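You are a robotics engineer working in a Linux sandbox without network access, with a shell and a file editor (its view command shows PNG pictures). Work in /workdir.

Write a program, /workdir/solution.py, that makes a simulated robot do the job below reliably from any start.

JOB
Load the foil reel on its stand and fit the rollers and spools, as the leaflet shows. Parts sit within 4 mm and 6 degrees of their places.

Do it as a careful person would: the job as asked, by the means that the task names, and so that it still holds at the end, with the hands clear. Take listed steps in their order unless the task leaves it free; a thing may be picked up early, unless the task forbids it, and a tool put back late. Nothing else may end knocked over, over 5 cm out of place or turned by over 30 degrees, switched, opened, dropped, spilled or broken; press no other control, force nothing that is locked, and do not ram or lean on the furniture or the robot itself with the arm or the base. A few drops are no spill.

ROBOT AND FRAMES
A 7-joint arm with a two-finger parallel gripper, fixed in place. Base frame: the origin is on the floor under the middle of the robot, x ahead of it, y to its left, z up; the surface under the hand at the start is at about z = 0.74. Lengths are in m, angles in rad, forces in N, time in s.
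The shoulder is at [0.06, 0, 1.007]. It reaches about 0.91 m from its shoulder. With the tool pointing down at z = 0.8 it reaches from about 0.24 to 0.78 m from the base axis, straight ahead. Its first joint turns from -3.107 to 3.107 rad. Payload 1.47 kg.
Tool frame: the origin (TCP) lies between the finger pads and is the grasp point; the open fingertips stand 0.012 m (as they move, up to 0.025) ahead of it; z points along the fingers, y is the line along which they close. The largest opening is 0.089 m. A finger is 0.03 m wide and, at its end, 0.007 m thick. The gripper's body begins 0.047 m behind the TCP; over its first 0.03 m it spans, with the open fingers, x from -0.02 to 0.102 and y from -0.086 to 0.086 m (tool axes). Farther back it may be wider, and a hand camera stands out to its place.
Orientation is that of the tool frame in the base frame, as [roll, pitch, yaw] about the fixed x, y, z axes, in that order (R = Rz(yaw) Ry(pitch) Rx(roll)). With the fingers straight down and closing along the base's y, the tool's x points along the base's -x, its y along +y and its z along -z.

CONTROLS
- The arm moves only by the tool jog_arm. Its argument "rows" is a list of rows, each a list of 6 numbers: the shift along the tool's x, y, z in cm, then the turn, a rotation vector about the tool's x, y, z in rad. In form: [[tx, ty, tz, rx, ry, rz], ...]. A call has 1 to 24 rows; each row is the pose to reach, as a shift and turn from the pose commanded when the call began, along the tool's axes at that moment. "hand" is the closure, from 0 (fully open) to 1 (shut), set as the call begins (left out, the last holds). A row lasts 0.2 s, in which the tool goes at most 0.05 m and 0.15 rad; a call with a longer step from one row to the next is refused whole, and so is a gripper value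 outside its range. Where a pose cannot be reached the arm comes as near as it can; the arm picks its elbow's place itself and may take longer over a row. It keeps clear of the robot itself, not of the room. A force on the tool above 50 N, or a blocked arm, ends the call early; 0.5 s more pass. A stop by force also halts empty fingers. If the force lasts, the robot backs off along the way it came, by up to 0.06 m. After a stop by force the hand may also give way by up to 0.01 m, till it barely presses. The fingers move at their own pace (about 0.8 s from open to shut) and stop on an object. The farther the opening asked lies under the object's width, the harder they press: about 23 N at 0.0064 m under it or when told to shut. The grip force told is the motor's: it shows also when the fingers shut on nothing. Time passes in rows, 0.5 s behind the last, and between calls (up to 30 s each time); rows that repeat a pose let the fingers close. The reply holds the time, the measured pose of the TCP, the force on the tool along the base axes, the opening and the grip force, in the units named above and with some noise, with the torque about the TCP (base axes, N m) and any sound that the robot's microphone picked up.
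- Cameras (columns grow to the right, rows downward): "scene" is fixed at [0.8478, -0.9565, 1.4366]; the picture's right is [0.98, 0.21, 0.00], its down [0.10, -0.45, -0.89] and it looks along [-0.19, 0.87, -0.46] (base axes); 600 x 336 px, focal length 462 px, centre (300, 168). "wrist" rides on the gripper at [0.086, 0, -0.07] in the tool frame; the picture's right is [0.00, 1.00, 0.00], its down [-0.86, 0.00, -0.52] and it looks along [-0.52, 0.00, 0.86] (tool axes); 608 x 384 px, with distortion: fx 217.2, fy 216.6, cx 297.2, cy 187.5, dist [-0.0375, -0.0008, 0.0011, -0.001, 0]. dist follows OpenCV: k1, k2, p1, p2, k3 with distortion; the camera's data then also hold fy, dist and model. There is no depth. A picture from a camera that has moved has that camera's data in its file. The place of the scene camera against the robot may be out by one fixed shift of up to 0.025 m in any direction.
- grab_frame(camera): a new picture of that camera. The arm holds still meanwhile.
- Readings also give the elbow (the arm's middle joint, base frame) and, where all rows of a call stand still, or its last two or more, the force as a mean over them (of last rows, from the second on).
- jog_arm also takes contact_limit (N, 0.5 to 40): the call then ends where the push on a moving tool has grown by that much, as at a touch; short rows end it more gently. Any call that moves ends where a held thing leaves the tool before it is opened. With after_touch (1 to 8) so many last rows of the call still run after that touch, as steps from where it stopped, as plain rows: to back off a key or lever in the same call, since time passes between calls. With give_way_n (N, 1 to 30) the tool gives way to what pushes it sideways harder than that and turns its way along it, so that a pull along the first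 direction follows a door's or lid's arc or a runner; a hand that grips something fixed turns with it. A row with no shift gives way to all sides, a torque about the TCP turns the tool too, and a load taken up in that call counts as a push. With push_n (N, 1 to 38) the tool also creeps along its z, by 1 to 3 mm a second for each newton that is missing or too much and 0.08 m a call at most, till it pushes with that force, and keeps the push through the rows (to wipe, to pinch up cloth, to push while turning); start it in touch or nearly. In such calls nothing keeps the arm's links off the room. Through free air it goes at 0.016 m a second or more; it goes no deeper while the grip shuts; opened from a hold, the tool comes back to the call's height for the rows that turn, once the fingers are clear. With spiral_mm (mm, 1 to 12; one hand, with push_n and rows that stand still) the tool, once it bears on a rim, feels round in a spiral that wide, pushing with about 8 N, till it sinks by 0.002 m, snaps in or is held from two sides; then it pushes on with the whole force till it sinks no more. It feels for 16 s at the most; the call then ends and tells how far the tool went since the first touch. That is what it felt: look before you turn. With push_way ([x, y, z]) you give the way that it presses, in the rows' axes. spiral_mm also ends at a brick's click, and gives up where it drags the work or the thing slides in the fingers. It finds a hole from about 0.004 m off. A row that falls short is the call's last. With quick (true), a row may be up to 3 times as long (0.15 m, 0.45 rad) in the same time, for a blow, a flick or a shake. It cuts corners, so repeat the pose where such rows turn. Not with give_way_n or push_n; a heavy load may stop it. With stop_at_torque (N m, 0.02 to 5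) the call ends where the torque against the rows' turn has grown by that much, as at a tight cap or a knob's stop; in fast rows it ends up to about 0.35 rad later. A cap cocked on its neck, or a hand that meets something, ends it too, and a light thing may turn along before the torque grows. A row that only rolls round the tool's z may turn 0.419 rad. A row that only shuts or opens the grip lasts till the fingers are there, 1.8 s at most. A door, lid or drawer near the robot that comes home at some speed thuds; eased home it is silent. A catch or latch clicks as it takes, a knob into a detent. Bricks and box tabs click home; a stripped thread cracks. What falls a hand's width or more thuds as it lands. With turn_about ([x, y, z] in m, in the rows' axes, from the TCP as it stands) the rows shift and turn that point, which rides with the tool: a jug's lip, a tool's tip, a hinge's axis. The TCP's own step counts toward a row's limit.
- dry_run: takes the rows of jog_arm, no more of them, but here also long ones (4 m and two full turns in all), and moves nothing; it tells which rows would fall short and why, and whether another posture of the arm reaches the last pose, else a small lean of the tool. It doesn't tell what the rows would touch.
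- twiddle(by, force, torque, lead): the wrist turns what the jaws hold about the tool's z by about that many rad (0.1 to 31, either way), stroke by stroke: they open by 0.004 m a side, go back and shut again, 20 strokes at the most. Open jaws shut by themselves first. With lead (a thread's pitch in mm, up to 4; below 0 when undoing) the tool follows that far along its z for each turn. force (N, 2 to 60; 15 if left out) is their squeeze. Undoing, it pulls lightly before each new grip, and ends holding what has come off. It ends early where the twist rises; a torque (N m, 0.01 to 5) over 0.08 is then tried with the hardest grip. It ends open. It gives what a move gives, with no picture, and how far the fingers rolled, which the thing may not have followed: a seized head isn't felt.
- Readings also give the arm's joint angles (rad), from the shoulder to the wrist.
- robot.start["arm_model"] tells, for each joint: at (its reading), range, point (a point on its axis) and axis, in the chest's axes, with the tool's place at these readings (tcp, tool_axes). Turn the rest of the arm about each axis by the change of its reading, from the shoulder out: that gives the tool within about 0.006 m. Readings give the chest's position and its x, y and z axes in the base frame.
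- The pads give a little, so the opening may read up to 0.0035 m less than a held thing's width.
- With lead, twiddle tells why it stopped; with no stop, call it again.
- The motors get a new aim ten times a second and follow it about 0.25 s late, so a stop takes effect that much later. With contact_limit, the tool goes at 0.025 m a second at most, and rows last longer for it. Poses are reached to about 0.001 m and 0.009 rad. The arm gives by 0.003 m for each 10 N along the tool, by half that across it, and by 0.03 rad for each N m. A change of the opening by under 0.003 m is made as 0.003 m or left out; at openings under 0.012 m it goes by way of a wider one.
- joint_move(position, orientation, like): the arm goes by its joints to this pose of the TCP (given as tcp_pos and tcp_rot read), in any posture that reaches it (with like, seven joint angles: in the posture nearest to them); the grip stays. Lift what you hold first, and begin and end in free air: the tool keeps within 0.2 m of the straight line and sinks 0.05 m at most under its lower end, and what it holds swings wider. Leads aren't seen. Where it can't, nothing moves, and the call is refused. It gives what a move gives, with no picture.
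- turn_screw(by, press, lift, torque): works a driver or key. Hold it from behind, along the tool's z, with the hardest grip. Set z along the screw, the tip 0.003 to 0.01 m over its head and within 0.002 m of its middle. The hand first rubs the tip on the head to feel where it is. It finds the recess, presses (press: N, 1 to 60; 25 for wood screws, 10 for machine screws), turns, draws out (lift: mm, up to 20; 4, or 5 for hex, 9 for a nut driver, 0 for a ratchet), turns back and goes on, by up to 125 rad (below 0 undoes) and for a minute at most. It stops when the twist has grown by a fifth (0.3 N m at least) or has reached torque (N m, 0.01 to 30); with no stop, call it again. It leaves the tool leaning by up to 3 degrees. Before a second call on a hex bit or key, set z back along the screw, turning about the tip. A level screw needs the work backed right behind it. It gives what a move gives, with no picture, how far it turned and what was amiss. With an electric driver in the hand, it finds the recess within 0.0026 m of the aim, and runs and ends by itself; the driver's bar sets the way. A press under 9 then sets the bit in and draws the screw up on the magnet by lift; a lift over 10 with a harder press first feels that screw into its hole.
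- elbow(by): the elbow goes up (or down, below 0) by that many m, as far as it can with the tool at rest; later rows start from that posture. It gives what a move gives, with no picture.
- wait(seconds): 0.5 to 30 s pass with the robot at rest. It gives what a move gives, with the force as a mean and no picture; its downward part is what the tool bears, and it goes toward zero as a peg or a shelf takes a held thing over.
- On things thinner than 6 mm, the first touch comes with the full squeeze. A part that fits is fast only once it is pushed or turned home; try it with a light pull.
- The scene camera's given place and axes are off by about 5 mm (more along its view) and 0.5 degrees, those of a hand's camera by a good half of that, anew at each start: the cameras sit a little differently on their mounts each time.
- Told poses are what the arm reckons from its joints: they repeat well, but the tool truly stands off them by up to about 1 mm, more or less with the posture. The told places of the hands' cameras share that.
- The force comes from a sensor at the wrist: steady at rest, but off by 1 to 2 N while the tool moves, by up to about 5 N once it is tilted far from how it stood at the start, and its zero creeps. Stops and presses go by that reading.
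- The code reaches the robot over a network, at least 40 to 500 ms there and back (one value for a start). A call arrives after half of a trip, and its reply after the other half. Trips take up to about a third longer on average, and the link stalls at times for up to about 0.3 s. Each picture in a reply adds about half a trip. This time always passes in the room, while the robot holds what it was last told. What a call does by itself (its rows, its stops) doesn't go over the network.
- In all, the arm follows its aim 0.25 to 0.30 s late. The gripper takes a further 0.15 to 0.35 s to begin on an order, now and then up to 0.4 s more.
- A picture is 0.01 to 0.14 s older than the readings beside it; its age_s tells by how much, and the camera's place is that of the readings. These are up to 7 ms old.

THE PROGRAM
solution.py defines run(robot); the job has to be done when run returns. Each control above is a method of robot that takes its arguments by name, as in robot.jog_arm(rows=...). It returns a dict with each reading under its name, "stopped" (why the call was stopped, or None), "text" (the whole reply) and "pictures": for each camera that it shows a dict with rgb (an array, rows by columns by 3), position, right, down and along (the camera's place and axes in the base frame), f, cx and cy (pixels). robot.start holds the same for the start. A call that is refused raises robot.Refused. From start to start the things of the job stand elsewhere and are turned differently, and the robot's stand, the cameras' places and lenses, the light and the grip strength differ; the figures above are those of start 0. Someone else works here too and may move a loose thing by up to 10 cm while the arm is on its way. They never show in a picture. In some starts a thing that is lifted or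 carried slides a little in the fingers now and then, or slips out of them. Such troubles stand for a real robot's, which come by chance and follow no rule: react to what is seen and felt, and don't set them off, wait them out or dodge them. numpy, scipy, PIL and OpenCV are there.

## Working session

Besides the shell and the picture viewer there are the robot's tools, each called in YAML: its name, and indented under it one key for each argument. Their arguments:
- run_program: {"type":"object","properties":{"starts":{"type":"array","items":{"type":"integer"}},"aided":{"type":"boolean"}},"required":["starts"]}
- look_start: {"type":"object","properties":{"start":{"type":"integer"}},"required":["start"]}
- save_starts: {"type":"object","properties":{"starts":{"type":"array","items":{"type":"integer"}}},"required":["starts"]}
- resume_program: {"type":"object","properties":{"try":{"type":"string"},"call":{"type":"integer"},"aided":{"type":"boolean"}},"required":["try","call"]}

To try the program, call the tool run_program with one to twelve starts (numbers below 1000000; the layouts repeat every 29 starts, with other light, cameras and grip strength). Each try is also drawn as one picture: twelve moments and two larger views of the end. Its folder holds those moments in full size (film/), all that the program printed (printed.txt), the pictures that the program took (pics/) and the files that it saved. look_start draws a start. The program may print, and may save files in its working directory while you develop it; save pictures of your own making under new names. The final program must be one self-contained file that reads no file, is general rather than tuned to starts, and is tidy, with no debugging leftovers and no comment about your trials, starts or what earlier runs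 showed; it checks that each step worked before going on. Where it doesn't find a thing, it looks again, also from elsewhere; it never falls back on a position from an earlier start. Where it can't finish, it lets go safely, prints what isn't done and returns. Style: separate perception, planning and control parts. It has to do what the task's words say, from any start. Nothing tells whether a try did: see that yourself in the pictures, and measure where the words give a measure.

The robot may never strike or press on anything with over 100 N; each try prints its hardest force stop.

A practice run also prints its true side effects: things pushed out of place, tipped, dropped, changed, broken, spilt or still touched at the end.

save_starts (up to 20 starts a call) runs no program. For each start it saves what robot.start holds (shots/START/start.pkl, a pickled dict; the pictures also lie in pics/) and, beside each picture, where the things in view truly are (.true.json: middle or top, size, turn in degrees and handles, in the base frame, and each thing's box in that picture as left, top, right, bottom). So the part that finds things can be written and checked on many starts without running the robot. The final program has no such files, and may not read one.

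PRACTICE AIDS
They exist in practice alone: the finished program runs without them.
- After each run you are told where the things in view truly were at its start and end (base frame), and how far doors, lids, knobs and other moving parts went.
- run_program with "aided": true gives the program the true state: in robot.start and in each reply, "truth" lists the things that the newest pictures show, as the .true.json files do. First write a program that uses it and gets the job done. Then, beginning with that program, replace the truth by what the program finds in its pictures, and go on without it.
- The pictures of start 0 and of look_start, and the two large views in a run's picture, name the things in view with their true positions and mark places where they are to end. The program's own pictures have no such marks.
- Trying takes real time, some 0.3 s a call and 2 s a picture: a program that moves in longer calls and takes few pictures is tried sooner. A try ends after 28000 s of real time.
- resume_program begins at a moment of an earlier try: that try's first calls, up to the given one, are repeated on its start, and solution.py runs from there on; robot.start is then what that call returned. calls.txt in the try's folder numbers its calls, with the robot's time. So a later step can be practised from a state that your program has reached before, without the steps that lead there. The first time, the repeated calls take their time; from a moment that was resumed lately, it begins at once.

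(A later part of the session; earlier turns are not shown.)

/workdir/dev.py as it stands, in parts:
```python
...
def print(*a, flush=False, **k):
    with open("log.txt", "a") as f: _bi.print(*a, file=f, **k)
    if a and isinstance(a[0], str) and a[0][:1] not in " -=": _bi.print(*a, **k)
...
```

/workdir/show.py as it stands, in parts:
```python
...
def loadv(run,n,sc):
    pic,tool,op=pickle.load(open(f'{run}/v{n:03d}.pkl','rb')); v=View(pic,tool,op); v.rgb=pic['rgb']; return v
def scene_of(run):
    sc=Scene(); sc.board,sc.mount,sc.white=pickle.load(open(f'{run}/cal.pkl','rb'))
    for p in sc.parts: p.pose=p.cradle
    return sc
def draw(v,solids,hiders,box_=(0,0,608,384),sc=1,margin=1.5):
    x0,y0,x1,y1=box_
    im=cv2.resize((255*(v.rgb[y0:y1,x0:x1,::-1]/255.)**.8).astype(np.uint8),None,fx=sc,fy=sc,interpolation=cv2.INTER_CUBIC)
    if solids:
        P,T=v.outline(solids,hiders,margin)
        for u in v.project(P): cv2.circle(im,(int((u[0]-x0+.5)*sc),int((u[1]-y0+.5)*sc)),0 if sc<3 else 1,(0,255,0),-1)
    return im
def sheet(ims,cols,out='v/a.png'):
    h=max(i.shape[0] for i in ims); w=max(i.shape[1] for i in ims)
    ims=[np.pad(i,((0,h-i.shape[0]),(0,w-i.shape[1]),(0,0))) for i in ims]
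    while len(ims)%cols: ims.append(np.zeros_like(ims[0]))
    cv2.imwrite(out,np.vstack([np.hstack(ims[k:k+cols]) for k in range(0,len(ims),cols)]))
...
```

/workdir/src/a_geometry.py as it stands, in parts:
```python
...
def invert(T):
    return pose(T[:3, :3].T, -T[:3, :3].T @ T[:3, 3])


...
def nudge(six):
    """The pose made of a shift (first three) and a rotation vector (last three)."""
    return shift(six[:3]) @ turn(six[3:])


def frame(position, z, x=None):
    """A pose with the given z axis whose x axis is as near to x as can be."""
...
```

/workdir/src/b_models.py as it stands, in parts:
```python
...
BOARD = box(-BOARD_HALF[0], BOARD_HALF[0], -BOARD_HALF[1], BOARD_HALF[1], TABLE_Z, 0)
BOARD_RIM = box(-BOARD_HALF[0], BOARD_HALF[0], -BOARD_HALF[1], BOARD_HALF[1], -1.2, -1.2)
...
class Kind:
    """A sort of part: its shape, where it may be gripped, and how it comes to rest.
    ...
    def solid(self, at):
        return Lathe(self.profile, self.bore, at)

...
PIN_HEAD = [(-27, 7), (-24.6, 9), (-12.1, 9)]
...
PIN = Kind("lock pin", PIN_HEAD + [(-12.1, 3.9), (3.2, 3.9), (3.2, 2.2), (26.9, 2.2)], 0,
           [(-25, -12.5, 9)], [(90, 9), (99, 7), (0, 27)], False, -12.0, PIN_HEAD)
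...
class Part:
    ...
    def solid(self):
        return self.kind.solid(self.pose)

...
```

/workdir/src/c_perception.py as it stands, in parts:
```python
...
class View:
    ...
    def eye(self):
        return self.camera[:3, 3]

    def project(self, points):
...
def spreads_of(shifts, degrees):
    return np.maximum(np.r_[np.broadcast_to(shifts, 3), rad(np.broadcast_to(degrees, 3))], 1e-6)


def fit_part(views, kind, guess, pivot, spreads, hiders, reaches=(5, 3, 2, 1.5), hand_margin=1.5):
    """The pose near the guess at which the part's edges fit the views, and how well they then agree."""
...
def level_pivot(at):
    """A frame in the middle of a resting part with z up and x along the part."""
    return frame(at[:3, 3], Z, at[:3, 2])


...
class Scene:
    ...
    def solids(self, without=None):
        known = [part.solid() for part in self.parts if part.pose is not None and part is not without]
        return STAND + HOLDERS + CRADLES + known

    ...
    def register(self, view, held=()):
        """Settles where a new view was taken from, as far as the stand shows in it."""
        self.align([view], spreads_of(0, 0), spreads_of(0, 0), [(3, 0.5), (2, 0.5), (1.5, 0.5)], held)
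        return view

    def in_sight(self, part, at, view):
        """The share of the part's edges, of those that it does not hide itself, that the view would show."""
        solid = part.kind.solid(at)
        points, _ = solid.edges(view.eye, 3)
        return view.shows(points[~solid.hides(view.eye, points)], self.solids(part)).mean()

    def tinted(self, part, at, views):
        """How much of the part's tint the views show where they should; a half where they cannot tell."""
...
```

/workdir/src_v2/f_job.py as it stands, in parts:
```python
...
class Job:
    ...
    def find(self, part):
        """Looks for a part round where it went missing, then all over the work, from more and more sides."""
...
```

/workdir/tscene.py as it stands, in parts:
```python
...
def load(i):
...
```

run_program:
  starts: [97,111,114,115]

```text
start 97: the program ran to its end; ended at 1039 s after 459 calls; force stops 0; side effects: none; picture: runs/019_start97/film.png
truly, at the start (base frame, m): cork brake disc middle [0.341, 0.434, 0.782], turned 45.0 degrees; core cone middle [0.442, 0.576, 0.806], turned 101.0 degrees; core cone middle [0.732, 0.067, 0.806], turned 169.0 degrees; narrow foil reel middle [0.348, 0.666, 0.812], turned 45.0 degrees; brass collar middle [0.654, 0.124, 0.771], turned 45.0 degrees; lock pin middle [0.854, 0.063, 0.757], turned -2.0 degrees; guide roller middle [0.273, 0.57, 0.763], turned -135.0 degrees; edge spool middle [0.63, 0.155, 0.767], turned 115.0 degrees; guide roller middle [0.227, 0.524, 0.763], turned -135.0 degrees; edge spool middle [0.737, 0.269, 0.767], turned -104.0 degrees
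truly, at the end (base frame, m): cork brake disc middle [0.522, 0.51, 0.846], turned 45.0 degrees; core cone middle [0.551, 0.481, 0.846], turned 19.0 degrees; core cone middle [0.605, 0.427, 0.847], turned -135.0 degrees; narrow foil reel middle [0.578, 0.454, 0.846], turned -135.0 degrees; brass collar middle [0.637, 0.395, 0.847], turned 45.0 degrees; lock pin middle [0.855, 0.063, 0.756], turned -4.0 degrees; guide roller middle [0.273, 0.57, 0.763], turned -135.0 degrees; edge spool middle [0.63, 0.155, 0.767], turned 115.0 degrees; guide roller middle [0.227, 0.524, 0.763], turned -135.0 degrees; edge spool middle [0.737, 0.269, 0.767], turned -104.0 degrees; reel stand middle [0.537, 0.396, 0.816], turned -45.0 degrees; reel parts board middle [0.544, 0.375, 0.759], turned -45.0 degrees; reel stand leaflet middle [0.926, 0.484, 0.873], turned -29.0 degrees
foil reel: there is no free way there.
lock pin: it is not where it was.
lock pin: it is not where it seemed to be.
lock pin: it is not where it seemed to be.
lock pin: it is not where it seemed to be.
lock pin: it is not where it seemed to be.
lock pin: it is not where it seemed to be.
lock pin: it is not where it seemed to be.
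lock pin: it is not where it seemed to be.
lock pin: it is not where it seemed to be.
lock pin: it is not where it seemed to be.
Stopped: the lock pin could not be fitted.
Not done: lock pin, guide roller, guide roller, edge spool, edge spool.

start 111: the program ran to its end; ended at 1009 s after 488 calls; force stops 0; side effects: none; picture: runs/019_start111/film.png
truly, at the start (base frame, m): cork brake disc middle [0.376, 0.328, 0.782], turned 45.0 degrees; core cone middle [0.477, 0.47, 0.806], turned 99.0 degrees; core cone middle [0.767, -0.039, 0.806], turned 171.0 degrees; narrow foil reel middle [0.384, 0.56, 0.812], turned 45.0 degrees; brass collar middle [0.689, 0.018, 0.771], turned 45.0 degrees; lock pin middle [0.676, 0.137, 0.761], turned -165.0 degrees; guide roller middle [0.308, 0.464, 0.763], turned -135.0 degrees; edge spool middle [0.93, -0.048, 0.752], turned -129.0 degrees; guide roller middle [0.262, 0.418, 0.763], turned -135.0 degrees; edge spool middle [0.776, 0.25, 0.767], turned 11.0 degrees; reel stand middle [0.573, 0.29, 0.816], turned -45.0 degrees; reel parts board middle [0.58, 0.269, 0.759], turned -45.0 degrees
truly, at the end (base frame, m): cork brake disc middle [0.557, 0.405, 0.847], turned 45.0 degrees; core cone middle [0.585, 0.376, 0.846], turned 45.0 degrees; core cone middle [0.64, 0.322, 0.847], turned -135.0 degrees; narrow foil reel middle [0.613, 0.349, 0.845], turned 45.0 degrees; brass collar middle [0.672, 0.29, 0.847], turned 45.0 degrees; lock pin middle [0.681, 0.281, 0.857], turned 165.0 degrees; guide roller middle [0.55, 0.285, 0.792], turned 45.0 degrees; edge spool middle [0.449, 0.265, 0.779], turned 162.0 degrees; guide roller middle [0.518, 0.253, 0.792], turned -135.0 degrees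; edge spool middle [0.532, 0.183, 0.779], turned -98.0 degrees; reel stand middle [0.572, 0.291, 0.816], turned -45.0 degrees; reel parts board middle [0.58, 0.269, 0.759], turned -45.0 degrees; reel stand leaflet middle [0.926, 0.389, 0.873], turned -42.0 degrees
edge spool: the fingers did not close on it.
edge spool: no grasp reaches it.
edge spool: it slipped out of the fingers.
edge spool: no grasp reaches it.
edge spool: it slipped out of the fingers.
All parts are in their places.

start 114: the program ran to its end; ended at 1066 s after 418 calls; force stops 0; side effects: none; picture: runs/019_start114/film.png
truly, at the start (base frame, m): cork brake disc middle [0.235, 0.328, 0.782], turned 45.0 degrees; core cone middle [0.336, 0.47, 0.806], turned 101.0 degrees; core cone middle [0.626, -0.039, 0.806], turned 169.0 degrees; narrow foil reel middle [0.242, 0.56, 0.812], turned 45.0 degrees; brass collar middle [0.548, 0.018, 0.771], turned 45.0 degrees; guide roller middle [0.167, 0.464, 0.763], turned -135.0 degrees; edge spool middle [0.521, 0.111, 0.767], turned -155.0 degrees; guide roller middle [0.121, 0.418, 0.763], turned -135.0 degrees; edge spool middle [0.634, 0.071, 0.767], turned 145.0 degrees; reel parts board middle [0.438, 0.269, 0.759], turned -45.0 degrees; reel stand middle [0.431, 0.29, 0.816], turned -45.0 degrees
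truly, at the end (base frame, m): cork brake disc middle [0.416, 0.404, 0.846], turned 45.0 degrees; core cone middle [0.445, 0.375, 0.847], turned -135.0 degrees; core cone middle [0.499, 0.321, 0.846], turned -135.0 degrees; narrow foil reel middle [0.472, 0.348, 0.846], turned -135.0 degrees; brass collar middle [0.531, 0.289, 0.847], turned 45.0 degrees; lock pin middle [0.54, 0.28, 0.857], turned -9.0 degrees; guide roller middle [0.409, 0.284, 0.792], turned 45.0 degrees; edge spool middle [0.39, 0.182, 0.779], turned -114.0 degrees; guide roller middle [0.377, 0.253, 0.792], turned -135.0 degrees; edge spool middle [0.308, 0.265, 0.779], turned -168.0 degrees; reel stand middle [0.431, 0.29, 0.816], turned -45.0 degrees; reel parts board middle [0.438, 0.269, 0.759], turned -45.0 degrees; reel stand leaflet middle [0.835, 0.359, 0.873], turned -59.0 degrees
lock pin: it is not where it was.
All parts are in their places.

start 115: the program ran to its end; ended at 810 s after 378 calls; force stops 0; side effects: none; picture: runs/019_start115/film.png
truly, at the start (base frame, m): cork brake disc middle [0.306, 0.399, 0.782], turned 45.0 degrees; core cone middle [0.406, 0.541, 0.806], turned 100.0 degrees; core cone middle [0.697, 0.032, 0.806], turned 170.0 degrees; narrow foil reel middle [0.313, 0.631, 0.812], turned 45.0 degrees; brass collar middle [0.619, 0.088, 0.771], turned 45.0 degrees; lock pin middle [0.889, 0.085, 0.754], turned -173.0 degrees; guide roller middle [0.237, 0.534, 0.763], turned -135.0 degrees; edge spool middle [0.812, 0.243, 0.767], turned -10.0 degrees; guide roller middle [0.191, 0.488, 0.763], turned -135.0 degrees; edge spool middle [0.744, 0.174, 0.767], turned 130.0 degrees; reel stand middle [0.502, 0.361, 0.816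], turned -45.0 degrees; reel parts board middle [0.509, 0.339, 0.759], turned -45.0 degrees
truly, at the end (base frame, m): cork brake disc middle [0.487, 0.475, 0.846], turned 45.0 degrees; core cone middle [0.516, 0.446, 0.846], turned -11.0 degrees; core cone middle [0.57, 0.392, 0.846], turned 17.0 degrees; narrow foil reel middle [0.543, 0.419, 0.845], turned -85.0 degrees; brass collar middle [0.602, 0.36, 0.847], turned 45.0 degrees; lock pin middle [0.611, 0.351, 0.857], turned -140.0 degrees; guide roller middle [0.479, 0.355, 0.792], turned 45.0 degrees; edge spool middle [0.461, 0.253, 0.779], turned -2.0 degrees; guide roller middle [0.448, 0.323, 0.792], turned -135.0 degrees; edge spool middle [0.378, 0.336, 0.779], turned -133.0 degrees; reel stand middle [0.502, 0.361, 0.816], turned -45.0 degrees; reel parts board middle [0.509, 0.339, 0.759], turned -45.0 degrees; reel stand leaflet middle [0.857, 0.463, 0.873], turned -45.0 degrees
lock pin: no grasp reaches it.
All parts are in their places.
```

```bash
cd /workdir; grep -n -i "pin" runs/019_start97/log.txt | cut -c1-200 | head -50; echo; grep -B12 -A25 "no free way" runs/019_start97/log.txt | cut -c1-200; grep -h REFUSED runs/019*/log.txt
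```

```text
17:    search lock pin at=[439.25  -0.1    6.18  -0.55   0.79   0.28] t=3.67
215:-- call 244 t=586: lock pin
218:    check lock pin at=[440.96  -1.67   6.14  -0.54   0.79   0.28] d=[ 1.71 -1.57 -0.04] agree=0.42
219:== lock pin 1.6s NONE
220:== lock pin 12.0s G1.9 [-28.     0.    22.08   1.     0.     0.  ] take z[ 0.13  0.41 -0.9 ] x[-0.54  0.79  0.28] c0.7 leave z[-0.  0. -1.] x[-1.  0.  0.] c0.0
224:    check lock pin at=None d=None agree=0.42
225:lock pin: it is not where it was.
226:-- call 252 t=615: lock pin
231:    search lock pin at=None t=3.01
237:    search lock pin at=[444.29 -16.06  14.4   -0.43   0.07   0.9 ] t=0.83
240:    check lock pin at=None d=None agree=0.37
241:    search lock pin at=None t=1.26
246:    search lock pin at=[448.22 -14.03  16.16  -0.1    0.27   0.96] t=2.64
249:    check lock pin at=None d=None agree=0.24
250:    search lock pin at=[438.65 -25.2   25.89  -0.43  -0.27   0.86] t=1.06
253:    check lock pin at=None d=None agree=0.41
254:    search lock pin at=None t=0.99
255:lock pin: it is not where it seemed to be.
256:-- call 271 t=656: lock pin
261:    search lock pin at=None t=2.4
267:    search lock pin at=None t=1.07
273:    search lock pin at=[424.69 -14.93  12.16  -0.92   0.07   0.39] t=1.1
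276:    check lock pin at=None d=None agree=0.22
277:    search lock pin at=None t=1.18
282:    search lock pin at=None t=2.6
288:    search lock pin at=None t=1.12
294:    search lock pin at=[465.8  -36.7   -3.     0.04  -1.    -0.  ] t=0.84
297:    check lock pin at=None d=None agree=0.11
298:    search lock pin at=[448.72 -26.71  11.86  -0.15  -0.67   0.72] t=0.91
301:    check lock pin at=None d=None agree=0.33
302:    search lock pin at=None t=1.16
303:lock pin: it is not where it seemed to be.
304:-- call 303 t=721: lock pin
309:    search lock pin at=None t=2.39
315:    search lock pin at=None t=1.06
320:    search lock pin at=[427.07  -3.23  14.79  -0.71   0.64   0.3 ] t=1.05
323:    check lock pin at=None d=None agree=0.2
324:    search lock pin at=None t=1.1
329:    search lock pin at=None t=2.7
335:    search lock pin at=None t=1.12
341:    search lock pin at=[423.68 -19.38  18.13  -0.87   0.22   0.45] t=1.14
344:    check lock pin at=None d=None agree=0.18
345:    search lock pin at=[432.8  -22.15  22.53  -0.65  -0.14   0.75] t=1.11
348:    check lock pin at=None d=None agree=0.37
349:    search lock pin at=[445.02 -27.12   8.56  -0.45  -0.74   0.49] t=1.05
350:lock pin: it is not where it seemed to be.
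351:-- call 333 t=787: lock pin
354:    check lock pin at=None d=None agree=0.27
355:    search lock pin at=None t=1.07
360:    search lock pin at=None t=1.98

    check foil reel at=[-344.65   66.57   59.45    1.      0.      0.  ] d=[ 0.94 -0.68 -0.29] agree=0.72
    check foil reel at=[-344.76   66.63   59.39    1.      0.      0.  ] d=[-0.11  0.06 -0.06] agree=0.63
    opening 0.0 -> 24.4 F=24.7
    gripped opening=24.4 force=[1.2 0.8 0.2] q=[0.83 0.8  0.08 1.84 2.42 1.21 2.17]
    trace True 20 [0.65 0.31 0.   2.1  2.03 1.26 2.49] [ 0.82  0.31 -0.14 -0.1  -0.41 -0.09] zmax 263.0
    trace True 15 [ 0.47  0.36 -0.19  2.03  1.91  1.34  2.65] [ 0.08 -0.04  0.62  0.36 -0.1  -0.16] zmax 263.0
    trace True 16 [ 0.04  0.41 -0.13  1.96  1.76  1.37  2.78] [-0.8  -1.71  0.38 -0.37  0.03  0.33] zmax 257.0
  view 17 t=276
    register d=[ 0.   -0.06 -0.02  0.01 -0.    0.  ]
    fit_held loose=0.71
    held d=[-0.11 -0.2  -0.27 -0.31 -1.44 -0.25] agree=0.3 t=0.38
    route found=False floor=-12.0 t=2.47
foil reel: there is no free way there.
    trace True 16 [0.36 0.8  0.03 1.4  1.93 1.16 2.73] [ 0.64 -0.06  0.57  0.13  0.34  0.03] zmax 246.0
    trace True 23 [0.67 0.5  0.29 1.83 2.26 0.84 2.48] [-0.76  0.38  1.64 -0.16 -0.44  0.08] zmax 250.0
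  view 18 t=298
    register d=[-0.01 -0.   -0.01  0.   -0.   -0.  ]
    fit_held loose=0.64
    held d=[ 0.5  -0.31  0.24 -0.11  0.04  0.12] agree=0.3 t=0.38
    STOP stopped in row 12: the force on the tool changed by as much as was ask [0.3, 1.1, -3.1]
    opening 35.1 -> 34.9 F=0.0
-- call 126 t=311: foil reel
  view 19 t=320
    register d=[ 0.61 -0.17 -0.06  0.02  0.07  0.1 ]
    check foil reel at=[-345.     70.51   59.87    1.     -0.02   -0.01] d=[-0.27  3.77 -0.13] agree=0.63
== foil reel 0.5s G0.2 [ 28.03 -57.62  37.88  -0.68   0.27  -0.68] take z[-0.67  0.74  0.07] x[-0.69 -0.65  0.32] c1.2 leave z[-0.68  0.73 -0.06] x[-0.68 -0.6   0.42] c2.9
    opening 42.1 -> 41.6 F=0.0
  view 20 t=333
    register d=[-0.01 -0.02 -0.01  0.   -0.    0.  ]
    check foil reel at=[-343.88   69.9    59.01    1.     -0.02   -0.01] d=[ 1.12 -0.61 -0.86] agree=0.72
    check foil reel at=[-343.98   70.01   58.85    1.     -0.02   -0.01] d=[-0.1   0.11 -0.16] agree=0.54
    opening 0.0 -> 24.8 F=24.7
    gripped opening=24.8 force=[0.7 0.4 2.6] q=[0.83 0.8  0.08 1.84 2.45 1.21 2.15]
    trace True 20 [ 0.68  0.32 -0.04  2.1   2.04  1.28  2.49] [ 0.33 -0.91 -0.42 -0.31  0.06  0.11] zmax 264.0
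    trace True 15 [ 0.46  0.36 -0.17  2.04  1.92  1.34  2.64] [-0.04  0.83 -0.21 -0.15 -0.21 -0.02] zmax 264.0
    trace True 16 [ 0.08  0.41 -0.17  1.95  1.76  1.38  2.79] [-0.53  0.81  0.31  0.21  0.17  0.03] zmax 257.0
  view 21 t=365
    register d=[ 0.    0.02  0.01 -0.   -0.    0.  ]
```

```bash
cd /workdir; sed -n 215,260p runs/019_start97/log.txt | grep -n view; cat > t7.py <<'E'
from show import *
from show import _p
# t7.py run partindex x y z ax ay az views...
run=sys.argv[1]; sc=scene_of(run); k=int(sys.argv[2]); a=list(map(float,sys.argv[3:9])); p=sc.parts[k]
for q in sc.parts[:k]: q.pose=q.seat
at=frame(a[:3],a[3:]); ims=[]
for n in sys.argv[9:]:
    v=loadv(run,int(n),sc); sc.register(v); u=v.project(at[:3,3]).astype(int); r=int(max(22,1.6*p.kind.body.reach*217/np.linalg.norm(v.eye-at[:3,3])))
    box_=(max(u[0]-r,0),max(u[1]-r,0),min(u[0]+r,608),min(u[1]+r,384)); s=p.kind.solid(at)
    scl=max(1,int(150/r))
    if box_[2]-box_[0]<5 or box_[3]-box_[1]<5: continue
    ims+= [draw(v,None,[],box_,scl),draw(v,[s,BOARD_RIM],sc.solids(p)+[s,BOARD],box_,scl)]
    print(n,v.eye.round(),fit_part([v],p.kind,at,level_pivot(at),spreads_of(3,5),sc.solids(p))[1].__round__(2),sc.tinted(p,at,[v]).round(2),sc.in_sight(p,at,v).round(2))
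sheet(ims,4)
E
export OMP_NUM_THREADS=1 OPENBLAS_NUM_THREADS=1; python t7.py runs/019_start97 5 439 -1 5 -0.64 0.69 0.34 5 6 35 36 37 38
```

```text
2:  view 33 t=592
8:  view 34 t=615
13:  view 35 t=619
15:  view 36 t=622
18:  view 37 t=628
20:  view 38 t=632
24:  view 39 t=637
28:  view 40 t=641
30:  view 41 t=645
33:  view 42 t=653
37:  view 43 t=656
43:  view 44 t=660
45:  view 45 t=664
5 [213. -37. 255.] 0.57 0.69 1.0
6 [370.  45. 266.] 0.49 0.79 1.0
35 [360. -52. 265.] 0.48 0.83 1.0
36 [409.  31. 277.] 0.49 0.82 1.0
37 [249. -49. 265.] 0.72 0.71 0.26
38 [373.  36. 276.] 0.52 0.83 1.0
```

View /workdir/v/a.png

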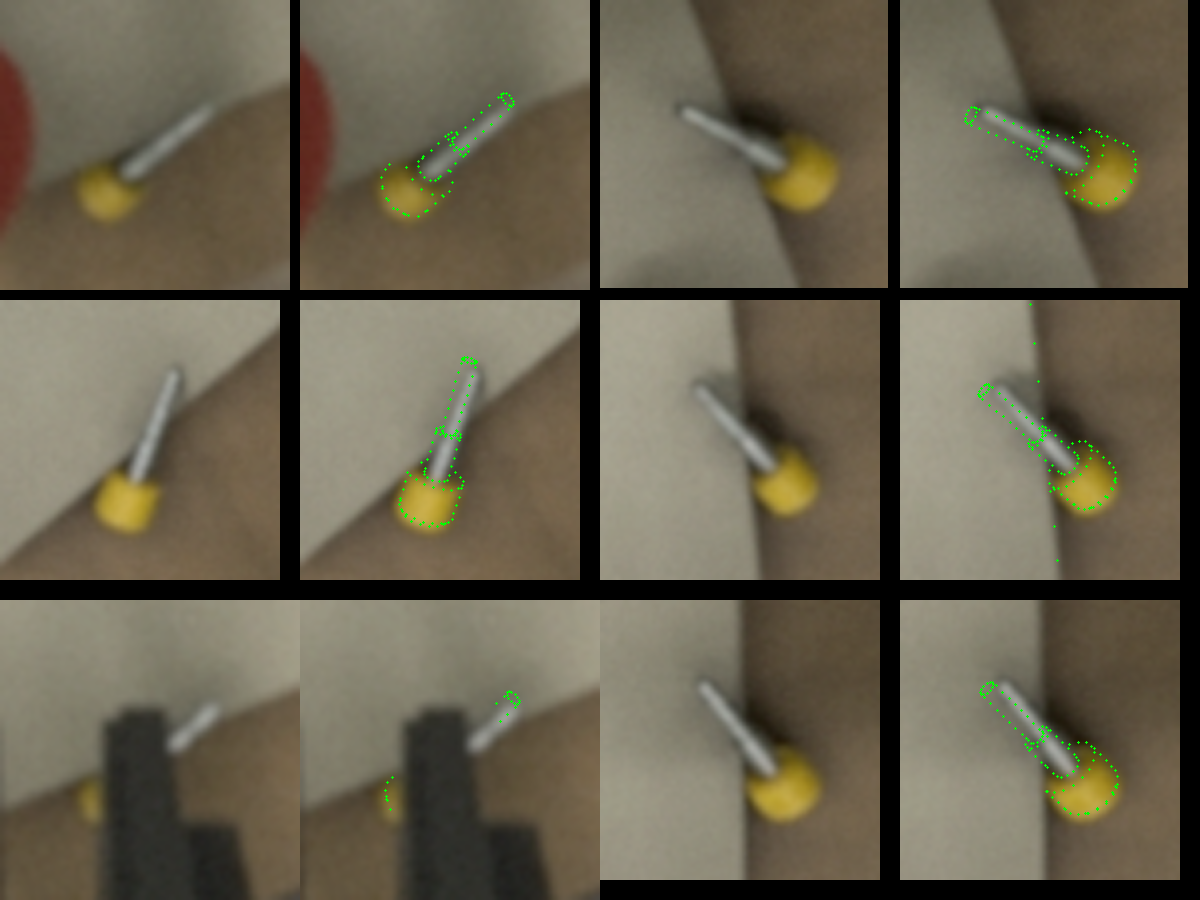

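```bash
cd /workdir; export OMP_NUM_THREADS=1 OPENBLAS_NUM_THREADS=1; python t7.py runs/019_start97 5 440 -1 5 -0.6 0.73 0.33 33 34 40 43; cp v/a.png v/b.png; grep -n -i "pin\|view" runs/019_start114/log.txt | sed -n '/call.*pin/,/roller/p' | head -30 | cut -c1-200;  grep -n -i "pin\|view" runs/019_start115/log.txt | sed -n '/call.*pin/,/roller/p' | head -30 | cut -c1-200
```

```text
33 [420. -98. 149.] 0.49 0.96 1.0
34 [362.  31. 161.] 0.5 0.84 0.71
40 [363. -65. 264.] 0.51 0.89 1.0
43 [ 415. -121.  169.] 0.41 0.94 1.0
201:-- call 216 t=588: lock pin
202:  view 30 t=592
204:    check lock pin at=[457.75 -95.64   6.76  -0.29  -0.84   0.46] d=[ 0.09 -0.2  -0.04] agree=0.46
205:== lock pin 1.6s NONE
206:== lock pin 40.9s G0.7 [-28.     0.    18.08   1.     0.     0.  ] take z[ 0.02 -0.48 -0.88] x[-0.29 -0.84  0.46] c0.3 leave z[-0. -0. -1.] x[ 0.71 -0.71  0.  ] c0.8
208:  view 31 t=634
210:    check lock pin at=None d=None agree=0.34
211:lock pin: it is not where it was.
212:-- call 222 t=634: lock pin
213:  view 32 t=637
215:  view 33 t=642
217:    search lock pin at=[461.56 -94.63  -7.9   -0.07  -0.98  -0.2 ] t=2.7
218:  view 34 t=654
220:    check lock pin at=[462.47 -92.84  -7.93  -0.1   -0.98  -0.18] d=[ 0.91  1.8  -0.03] agree=0.57
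221:== lock pin 0.8s G2.2 [-29.75   0.    22.5   -1.     0.     0.  ] take z[-0.16  0.2  -0.97] x[0.1  0.98 0.18] c1.4 leave z[-0.98  0.17 -0.  ] x[-0.  0.  1.] c0.6
223:  view 35 t=668
225:    check lock pin at=[462.07 -95.1   -7.94  -0.06  -0.98  -0.18] d=[-0.41 -2.27 -0.01] agree=0.65
226:    check lock pin at=[462.18 -94.26  -7.14  -0.07  -0.98  -0.2 ] d=[0.12 0.85 0.79] agree=0.53
232:  view 36 t=700
242:  view 37 t=726
244:    check lock pin at=[ 63.59  80.42 105.06   0.     0.    -1.  ] d=[-0.42 -0.02 -0.3 ] agree=0.87
247:  view 38 t=738
253:  view 39 t=748
261:  view 40 t=773
270:  view 41 t=797
275:  view 42 t=804
283:  view 43 t=814
292:  view 44 t=839
302:  view 45 t=865
307:  view 46 t=876
188:-- call 199 t=480: lock pin
189:  view 31 t=483
191:    check lock pin at=[449.99  91.03   0.9    0.82  -0.38  -0.42] d=[-0.63 -2.11 -0.05] agree=0.54
192:== lock pin 1.8s NONE
193:== lock pin 3.6s NONE
194:lock pin: no grasp reaches it.
195:-- call 201 t=483: lock pin
196:  view 32 t=490
198:  view 33 t=492
200:    search lock pin at=[447.98  89.19   2.76   0.76  -0.45  -0.47] t=2.37
201:  view 34 t=497
203:    check lock pin at=[448.32  89.68   2.7    0.78  -0.42  -0.45] d=[ 0.35  0.49 -0.05] agree=0.63
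204:== lock pin 1.0s G2.2 [-23.24   0.    31.88  -0.87   0.     0.5 ] take z[ 0.3   0.33 -0.9 ] x[-0.73  0.68  0.01] c2.2 leave z[-0.85  0.15 -0.5 ] x[-0.49  0.09  0.87] c0.4
206:  view 35 t=503
208:    check lock pin at=[447.66  89.83   2.7    0.78  -0.42  -0.46] d=[-0.66  0.15 -0.01] agree=0.64
209:    check lock pin at=[448.35  89.63   2.3    0.79  -0.42  -0.45] d=[ 0.69 -0.2  -0.4 ] agree=0.63
215:  view 36 t=526
220:  view 37 t=531
234:  view 38 t=562
236:    check lock pin at=[ 64.44  79.91 106.23  -0.     0.01  -1.  ] d=[-0.59  0.26 -0.23] agree=0.72
239:  view 39 t=570
245:  view 40 t=578
253:  view 41 t=596
262:  view 42 t=615
267:  view 43 t=623
272:  view 44 t=631
280:  view 45 t=652
290:  view 46 t=672
295:  view 47 t=679
301:  view 48 t=685
```

View /workdir/v/b.png

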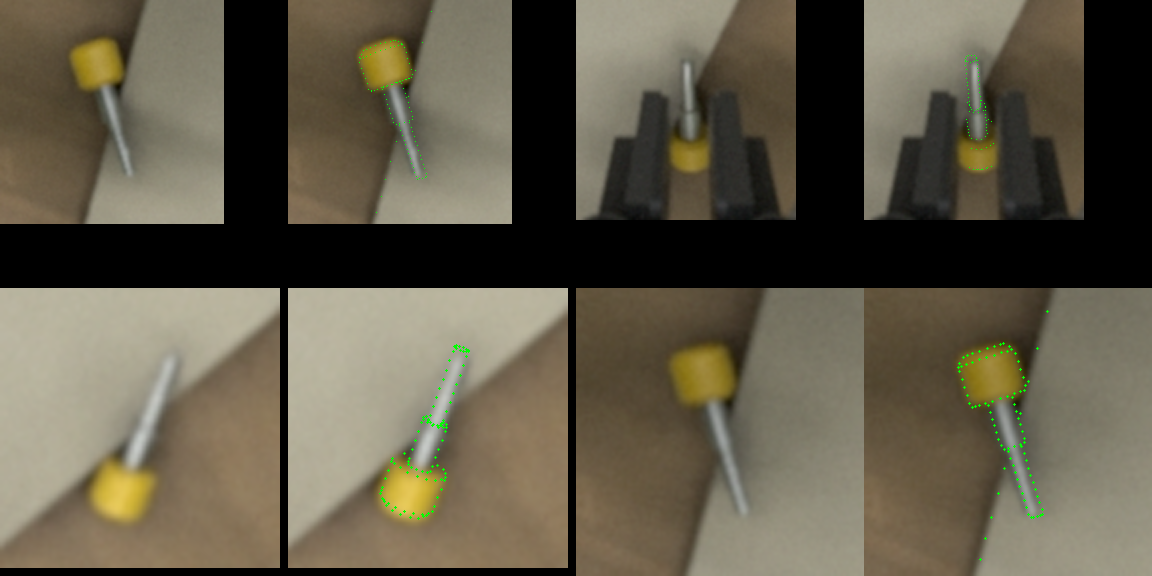

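```bash
cd /workdir; cat > t8.py <<'E'
from show import *
import glob,re
rng=np.random.default_rng(0)
def slim(f): return Kind("p",PIN_HEAD+[(-12.1,3.9*f),(3.2,3.9*f),(3.2,2.2*f),(26.9,2.2*f)],0,[],[(90,9)],False,-12.,PIN_HEAD)
kinds={'cur':PIN,'0.75':slim(.75),'0.55':slim(.55)}
for run in sorted(glob.glob('runs/01[89]_*')):
    start=int(run.split('start')[1]); st,ts,th=load(start%29); true=ts.parts[5].pose
    log=open(run+'/log.txt').read(); i=log.index(': lock pin\n'); j=log.find('gripped',i); j=j if j>0 else i+1500
    ns=[5,6]+list(map(int,re.findall(r'view (\d+)',log[i:j])))
    sc=scene_of(run); p=sc.parts[5]
    vs=[sc.register(loadv(run,n,sc)) for n in ns]; vs=[v for v in vs if sc.in_sight(p,true,v)>0.6]
    for q in sc.parts[:5]: q.pose=q.seat
    s=f'{run[5:]} n{len(vs)}'
    for name,k in kinds.items():
        R=[]
        for v in vs:
            for r in range(3):
                g=level_pivot(true)@nudge(rng.normal(size=6)*[1.5,1.5,0,0,0,.07])@invert(level_pivot(true))@true
                at,a=fit_part([v],k,g,level_pivot(g),spreads_of((4,4,.1),(.1,.1,6)),sc.solids(p))
                d=(invert(level_pivot(true))@at); R.append([a,d[0,3],d[1,3],np.degrees(np.arctan2(d[1,2],d[0,2]))])
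        R=np.array(R); s+=f' | {name} a{R[:,0].mean():.2f}/{R[:,0].min():.2f} sd{R[:,1:].std(0).round(1)}'
    print(s,R[:,1:].mean(0).round(1),flush=True)
E
export OMP_NUM_THREADS=1 OPENBLAS_NUM_THREADS=1; python t8.py
```

```text
018_start87 n4 | cur a0.60/0.30 sd[1.2 0.8 2.1] | 0.75 a0.61/0.45 sd[1.4 0.8 1.7] | 0.55 a0.67/0.37 sd[0.5 0.5 1.6] [-0.   0.5 -1.2]
018_start89 n4 | cur a0.52/0.35 sd[1.1 1.6 3.2] | 0.75 a0.61/0.49 sd[0.3 0.7 2. ] | 0.55 a0.60/0.41 sd[0.6 1.4 2.2] [-0.1  0.2 -0.6]
018_start91 n4 | cur a0.57/0.32 sd[0.6 1.  3.3] | 0.75 a0.63/0.35 sd[0.5 1.2 3.2] | 0.55 a0.68/0.60 sd[0.3 0.8 1.4] [ 0.5 -0.6  0.1]
019_start111 n3 | cur a0.63/0.53 sd[0.2 1.  2.7] | 0.75 a0.66/0.52 sd[0.8 1.  2.3] | 0.55 a0.63/0.39 sd[0.3 1.2 4. ] [-0.4  0.1  1.2]
019_start114 n7 | cur a0.31/0.17 sd[1.6 1.6 3.5] | 0.75 a0.32/0.18 sd[2.2 2.  5.1] | 0.55 a0.34/0.25 sd[1.6 1.1 5.1] [ 0.7 -0.1  0.6]
019_start115 n7 | cur a0.45/0.18 sd[0.9 1.5 5.1] | 0.75 a0.50/0.26 sd[1.  1.3 4. ] | 0.55 a0.55/0.32 sd[0.6 1.  2.7] [-0.1  0.   3.2]
019_start97 n11 | cur a0.46/0.29 sd[0.9 1.4 3.2] | 0.75 a0.49/0.29 sd[1.  1.1 2.7] | 0.55 a0.56/0.30 sd[0.9 1.  3.3] [-0.5 -0.7 -3. ]
```

```bash
cd /workdir; awk '/-- call.*spool/{f=1} f' runs/019_start111/log.txt | grep -v "register\|insert" | cut -c1-210 | head -130
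```

```text
-- call 303 t=658: edge spool
  view 44 t=663
    check edge spool at=[471.49  23.95   0.87   1.     0.09   0.01] d=[-0.78  0.24 -0.03] agree=0.73
== edge spool 0.9s NONE
== edge spool 2.9s G3.5 [-8.    0.   20.05  0.58  0.57  0.58] take z[ 0.55  0.46 -0.7 ] x[0.53 0.46 0.71] c1.2 leave z[-0.41  0.58 -0.71] x[-0.41  0.58  0.71] c0.4
    opening 45.3 -> 45.2 F=0.0
  view 45 t=674
    check edge spool at=[472.15  24.15   0.79   1.     0.09   0.03] d=[ 0.66  0.2  -0.08] agree=0.65
    check edge spool at=[472.18  24.18   0.53   1.     0.09   0.04] d=[ 0.04  0.03 -0.26] agree=0.65
    opening 0.0 -> 23.9 F=26.8
    opening 45.3 -> 45.5 F=0.0
edge spool: the fingers did not close on it.
-- call 318 t=687: edge spool
  view 46 t=693
    check edge spool at=None d=None agree=0.33
    search edge spool at=[475.06  26.56  -1.72   0.83   0.55   0.01] t=0.5
  view 47 t=698
    check edge spool at=[474.95  26.23  -1.7    0.83   0.55   0.01] d=[-0.11 -0.33  0.02] agree=0.75
== edge spool 0.5s NONE
== edge spool 0.7s NONE
edge spool: no grasp reaches it.
-- call 324 t=698: edge spool
  view 48 t=703
  view 49 t=707
    search edge spool at=[474.59  24.95   0.9    0.83   0.56   0.  ] t=0.51
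  view 50 t=712
    check edge spool at=[474.97  24.51   0.89   0.84   0.55   0.01] d=[ 0.39 -0.44 -0.01] agree=0.71
== edge spool 0.4s NONE
== edge spool 1.2s G3.5 [-8.    0.   20.05  0.41  0.57  0.71] take z[ 0.33  0.81 -0.49] x[0.18 0.46 0.87] c2.0 leave z[-0.5   0.71 -0.5 ] x[-0.29  0.41  0.87] c0.4
    opening 45.3 -> 45.5 F=0.0
  view 51 t=724
    check edge spool at=[474.93  24.72   0.92   0.83   0.55   0.01] d=[-0.04  0.2   0.03] agree=0.7
    check edge spool at=[474.87  25.12  -0.15   0.84   0.55   0.01] d=[-0.06  0.4  -1.06] agree=0.73
    opening 0.0 -> 35.6 F=26.6
    gripped opening=35.6 force=[0.  0.9 1.1] q=[-0.09  1.5  -0.06  0.53  1.4   0.47 -1.59]
    STOP stopped in row 10: the held thing left the tool; the commanded pose is [0.1, 1.0, 1.0]
    trace False 30 [-0.13  0.95  0.04  1.34  1.28  0.95 -2.13] [-19.72  75.49 -21.75 -13.05  -2.31   6.31] zmax 55.0
    opening 42.3 -> 42.9 F=0.0
edge spool: it slipped out of the fingers.
-- call 349 t=746: edge spool
  view 52 t=749
  view 53 t=752
    search edge spool at=[318.57  23.52  12.9   -0.06  -1.    -0.  ] t=0.49
  view 54 t=757
    check edge spool at=[317.92  23.67  12.93  -0.04  -1.    -0.02] d=[-0.64  0.16  0.03] agree=0.64
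== edge spool 0.6s G2.7 [-7.    0.   22.36  0.97  0.   -0.26] take z[ 0.01  0.28 -0.96] x[-0.04 -0.96 -0.28] c0.4 leave z[-0.74  0.62 -0.26] x[-0.2   0.17  0.97] c1.2
    opening 41.8 -> 42.9 F=0.0
  view 55 t=766
    check edge spool at=[318.64  23.64  12.96  -0.06  -1.    -0.01] d=[ 0.72 -0.04  0.03] agree=0.69
    check edge spool at=[318.34  23.84  12.4   -0.05  -1.    -0.01] d=[-0.3   0.21 -0.56] agree=0.65
    opening 0.0 -> 23.9 F=27.3
    gripped opening=23.9 force=[-0.1  0.8  0.9] q=[ 0.04  1.12 -0.02  0.91  0.26  0.92  2.29]
    trace True 40 [-0.11  0.95  0.27  1.14  0.3   1.01  1.44] [ 0.01  0.12  0.85 -0.06 -0.13 -0.27] zmax 72.0
    trace True 40 [-0.11  0.8   0.27  1.37  0.67  1.09  0.44] [ 0.   -0.68 -0.14  0.24 -0.17 -0.02] zmax 110.0
    trace True 31 [-0.02  0.68  0.12  1.59  0.94  1.18 -0.37] [ 0.37 -0.66 -0.35  0.27 -0.01 -0.17] zmax 110.0
    trace True 31 [-0.14  0.59  0.24  1.84  1.04  1.17 -1.1 ] [-0.56 -0.16  0.4   0.06  0.01  0.04] zmax 103.0
    trace True 32 [-0.01  0.47  0.07  2.08  1.27  1.28 -1.91] [-0.57  0.1  -0.19  0.08  0.12 -0.1 ] zmax 105.0
    trace True 31 [-0.06  0.37  0.13  2.31  1.4   1.31 -2.65] [-0.16 -0.19  0.22 -0.05 -0.25  0.19] zmax 109.0
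  view 56 t=797
    fit_held firm=0.59 loose=0.69 slide=[-0.75 -0.03  3.53]
    held d=[-0.38 -0.2   0.05 -0.05  3.9  -0.17] agree=0.69 t=0.05
    STOP stopped in row 7: the force on the tool changed by as much as was aske [0.0, 1.0, 1.4]
    STOP stopped in row 6: the force on the tool changed by as much as was aske [-0.3, 1.4, 2.0]
    opening 34.8 -> 35.1 F=0.1
  view 57 t=830
    check edge spool at=[-89.62 -95.09  26.7    0.    -0.     1.  ] d=[-0.42  0.45 -1.54] agree=0.74
    confirm errors=[-0.3   0.49  0.28] seated=True
-- call 394 t=830: edge spool
== edge spool 0.5s NONE
== edge spool 0.6s NONE
edge spool: no grasp reaches it.
-- call 394 t=830: edge spool
  view 58 t=841
    search edge spool at=None t=1.06
  view 59 t=846
  view 60 t=849
    search edge spool at=[-16.18 -97.02  29.33  -0.77  -0.1    0.63] t=2.83
  view 61 t=857
    check edge spool at=None d=None agree=0.23
    search edge spool at=[ 610.15 -125.73    3.41   -0.87   -0.35    0.35] t=2.56
  view 62 t=869
    check edge spool at=None d=None agree=0.0
    search edge spool at=None t=0.93
  view 63 t=874
    search edge spool at=None t=0.94
  view 64 t=878
  view 65 t=882
    search edge spool at=[151.99 125.7   15.     0.    -0.     1.  ] t=0.85
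  view 66 t=888
    check edge spool at=[151.67 125.68  14.91  -0.01  -0.     1.  ] d=[-0.32 -0.01 -0.09] agree=0.73
== edge spool 0.5s G1.8 [-7.    0.   14.86  0.26  0.   -0.97] take z[ 0.23  0.13 -0.96] x[0.85 0.46 0.27] c0.4 leave z[ 0.17 -0.2  -0.97] x[ 0.62 -0.74  0.26] c0.5
    opening 41.8 -> 42.1 F=0.0
  view 67 t=896
    check edge spool at=[151.8  126.04  14.93  -0.    -0.     1.  ] d=[0.13 0.36 0.02] agree=0.72
    check edge spool at=[151.69 125.99  14.59  -0.01  -0.01   1.  ] d=[-0.11 -0.05 -0.34] agree=0.74
    opening 0.0 -> 24.4 F=26.7
    gripped opening=24.4 force=[-0.3  0.9  1.4] q=[ 0.36  1.15  0.03  0.85 -0.24  0.93  0.78]
    trace True 30 [ 0.48  0.71 -0.15  1.42 -0.12  0.96  1.4 ] [ 0.05  0.32 -0.12  0.07 -0.2  -0.11] zmax 92.0
    STOP stopped in row 6: the held thing left the tool; the commanded pose is  [-0.2, 1.1, 1.2]
    trace False 31 [ 0.47  0.44 -0.12  1.84 -0.22  0.94  1.94] [-26.05 -49.97 -11.9    2.96  -1.66 -12.28] zmax 92.0
    opening 29.8 -> 29.9 F=0.2
edge spool: it slipped out of the fingers.
-- call 438 t=920: edge spool
  view 68 t=922
  view 69 t=926
    search edge spool at=[ 82.63 -30.71  24.9    0.86  -0.5    0.  ] t=0.55
  view 70 t=930
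    check edge spool at=[ 82.5  -31.75  24.9    0.86  -0.5   -0.01] d=[-0.13 -1.05 -0.  ] agree=0.72
== edge spool 0.4s G2.0 [-7.    0.   18.36  0.97  0.   -0.26] take z[-0.32 -0.01 -0.95] x[ 0.81 -0.52 -0.26] c1.2 leave z[-0.74  0.62 -0.26] x[-0.2   0.17  0.97] c1.0
    opening 41.8 -> 42.1 F=0.0
  view 71 t=934
    check edge spool at=[ 82.54 -30.77  24.85   0.86  -0.5   -0.01] d=[ 0.04  0.99 -0.04] agree=0.73
    check edge spool at=[ 82.45 -31.1   23.89   0.86  -0.5   -0.  ] d=[-0.09 -0.33 -0.97] agree=0.72
    opening 0.0 -> 25.2 F=27.1
    gripped opening=25.2 force=[-0.1  0.7  2.1] q=[0.21 0.74 0.01 1.47 0.29 1.13 1.4 ]
    trace True 41 [-0.07  0.71  0.2   1.51  0.37  1.28  0.48] [-0.19 -0.47  0.06 -0.14 -0.14 -0.04] zmax 85.0
    trace True 41 [-0.19  0.69  0.21  1.66  0.62  1.33 -0.53] [-0.14 -0.11  1.41  0.53 -0.   -0.01] zmax 67.0
    trace True 41 [-0.26  0.66  0.16  1.79  0.88  1.4  -1.55] [-0.3   0.72  0.21  0.25  0.23 -0.07] zmax 75.0
    trace True 41 [-0.36  0.63  0.16  1.94  1.11  1.45 -2.56] [ 0.03 -0.64  0.6   0.04 -0.19  0.06] zmax 92.0
  view 72 t=965
    fit_held firm=0.59 loose=0.64 slide=[-0.27 -0.29  3.42]
    held d=[-0.22 -0.74 -0.11  0.12  1.04  0.42] agree=0.64 t=0.07
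    opening 34.8 -> 34.8 F=0.0
  view 73 t=992
    check edge spool at=[ 26.87 -94.7   26.38  -0.     0.     1.  ] d=[-0.51  0.43 -1.4 ] agree=0.77
    confirm errors=[-0.62  0.38  0.03] seated=True
  view 74 t=1001
    swing [ 0.59  0.05  0.    2.13 -0.24  0.66 -2.1 ] [ 0.42  0.05  0.17  2.13 -0.25  0.66 -2.09] [ 0.36  0.01 -0.51 -0.09  0.05 -0.11]
    swing [ 0.59  0.05  0.    2.13 -0.24  0.66 -2.1 ] [ 0.42  0.05  0.17  2.13 -0.25  0.66 -2.09] [ 0.46 -0.45 -0.19 -0.05  0.09  0.  ]
  view 75 t=1006
```

```bash
cd /workdir && ls && wc -l src/*.py && cat build.sh && cat ed.py
```

```text
__pycache__
build.sh
cal.pkl
crop.py
dev.py
dims.pkl
ed.py
ex1.py
ex2.py
ex3.py
ex4.py
ex_lib.py
lp.py
meas.py
meas2.py
meas3.py
mkstate.py
mont.py
pics
resume.txt
runs
shots
show.py
solution.py
src
src_v1
src_v2
start0
t1.py
t2.py
t3.py
t4.py
t5.py
t6.py
t7.py
t8.py
tab.py
tboard.py
tcal.py
tcol.py
tdbg.py
tik.py
tmc.py
tplan.py
tre.py
treel.py
tscene.py
v
   245 src/a_geometry.py
   231 src/b_models.py
   523 src/c_perception.py
   618 src/d_planning.py
   352 src/e_control.py
   158 src/f_job.py
  2127 total
#!/bin/bash
cd /workdir; cat src/[a-f]_*.py > solution.py; for f in "$@"; do cat $f >> solution.py; done; python -m py_compile solution.py && wc -l solution.py
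def sub(path, old, new, n=1):
    s=open(path).read(); assert s.count(old)>=1, (path, old); assert n!=1 or s.count(old)==1, (path, old, s.count(old)); open(path,'w').write(s.replace(old,new))
def between_(path, a, b, new):
    s=open(path).read(); assert s.count(a)==1,(path,a,s.count(a)); i=s.index(a); j=len(s) if b is None else s.index(b,i+1); open(path,'w').write(s[:i]+new+s[j:])
A,B,C,D,E_,F=[f'src/{x}.py' for x in ('a_geometry','b_models','c_perception','d_planning','e_control','f_job')]
```

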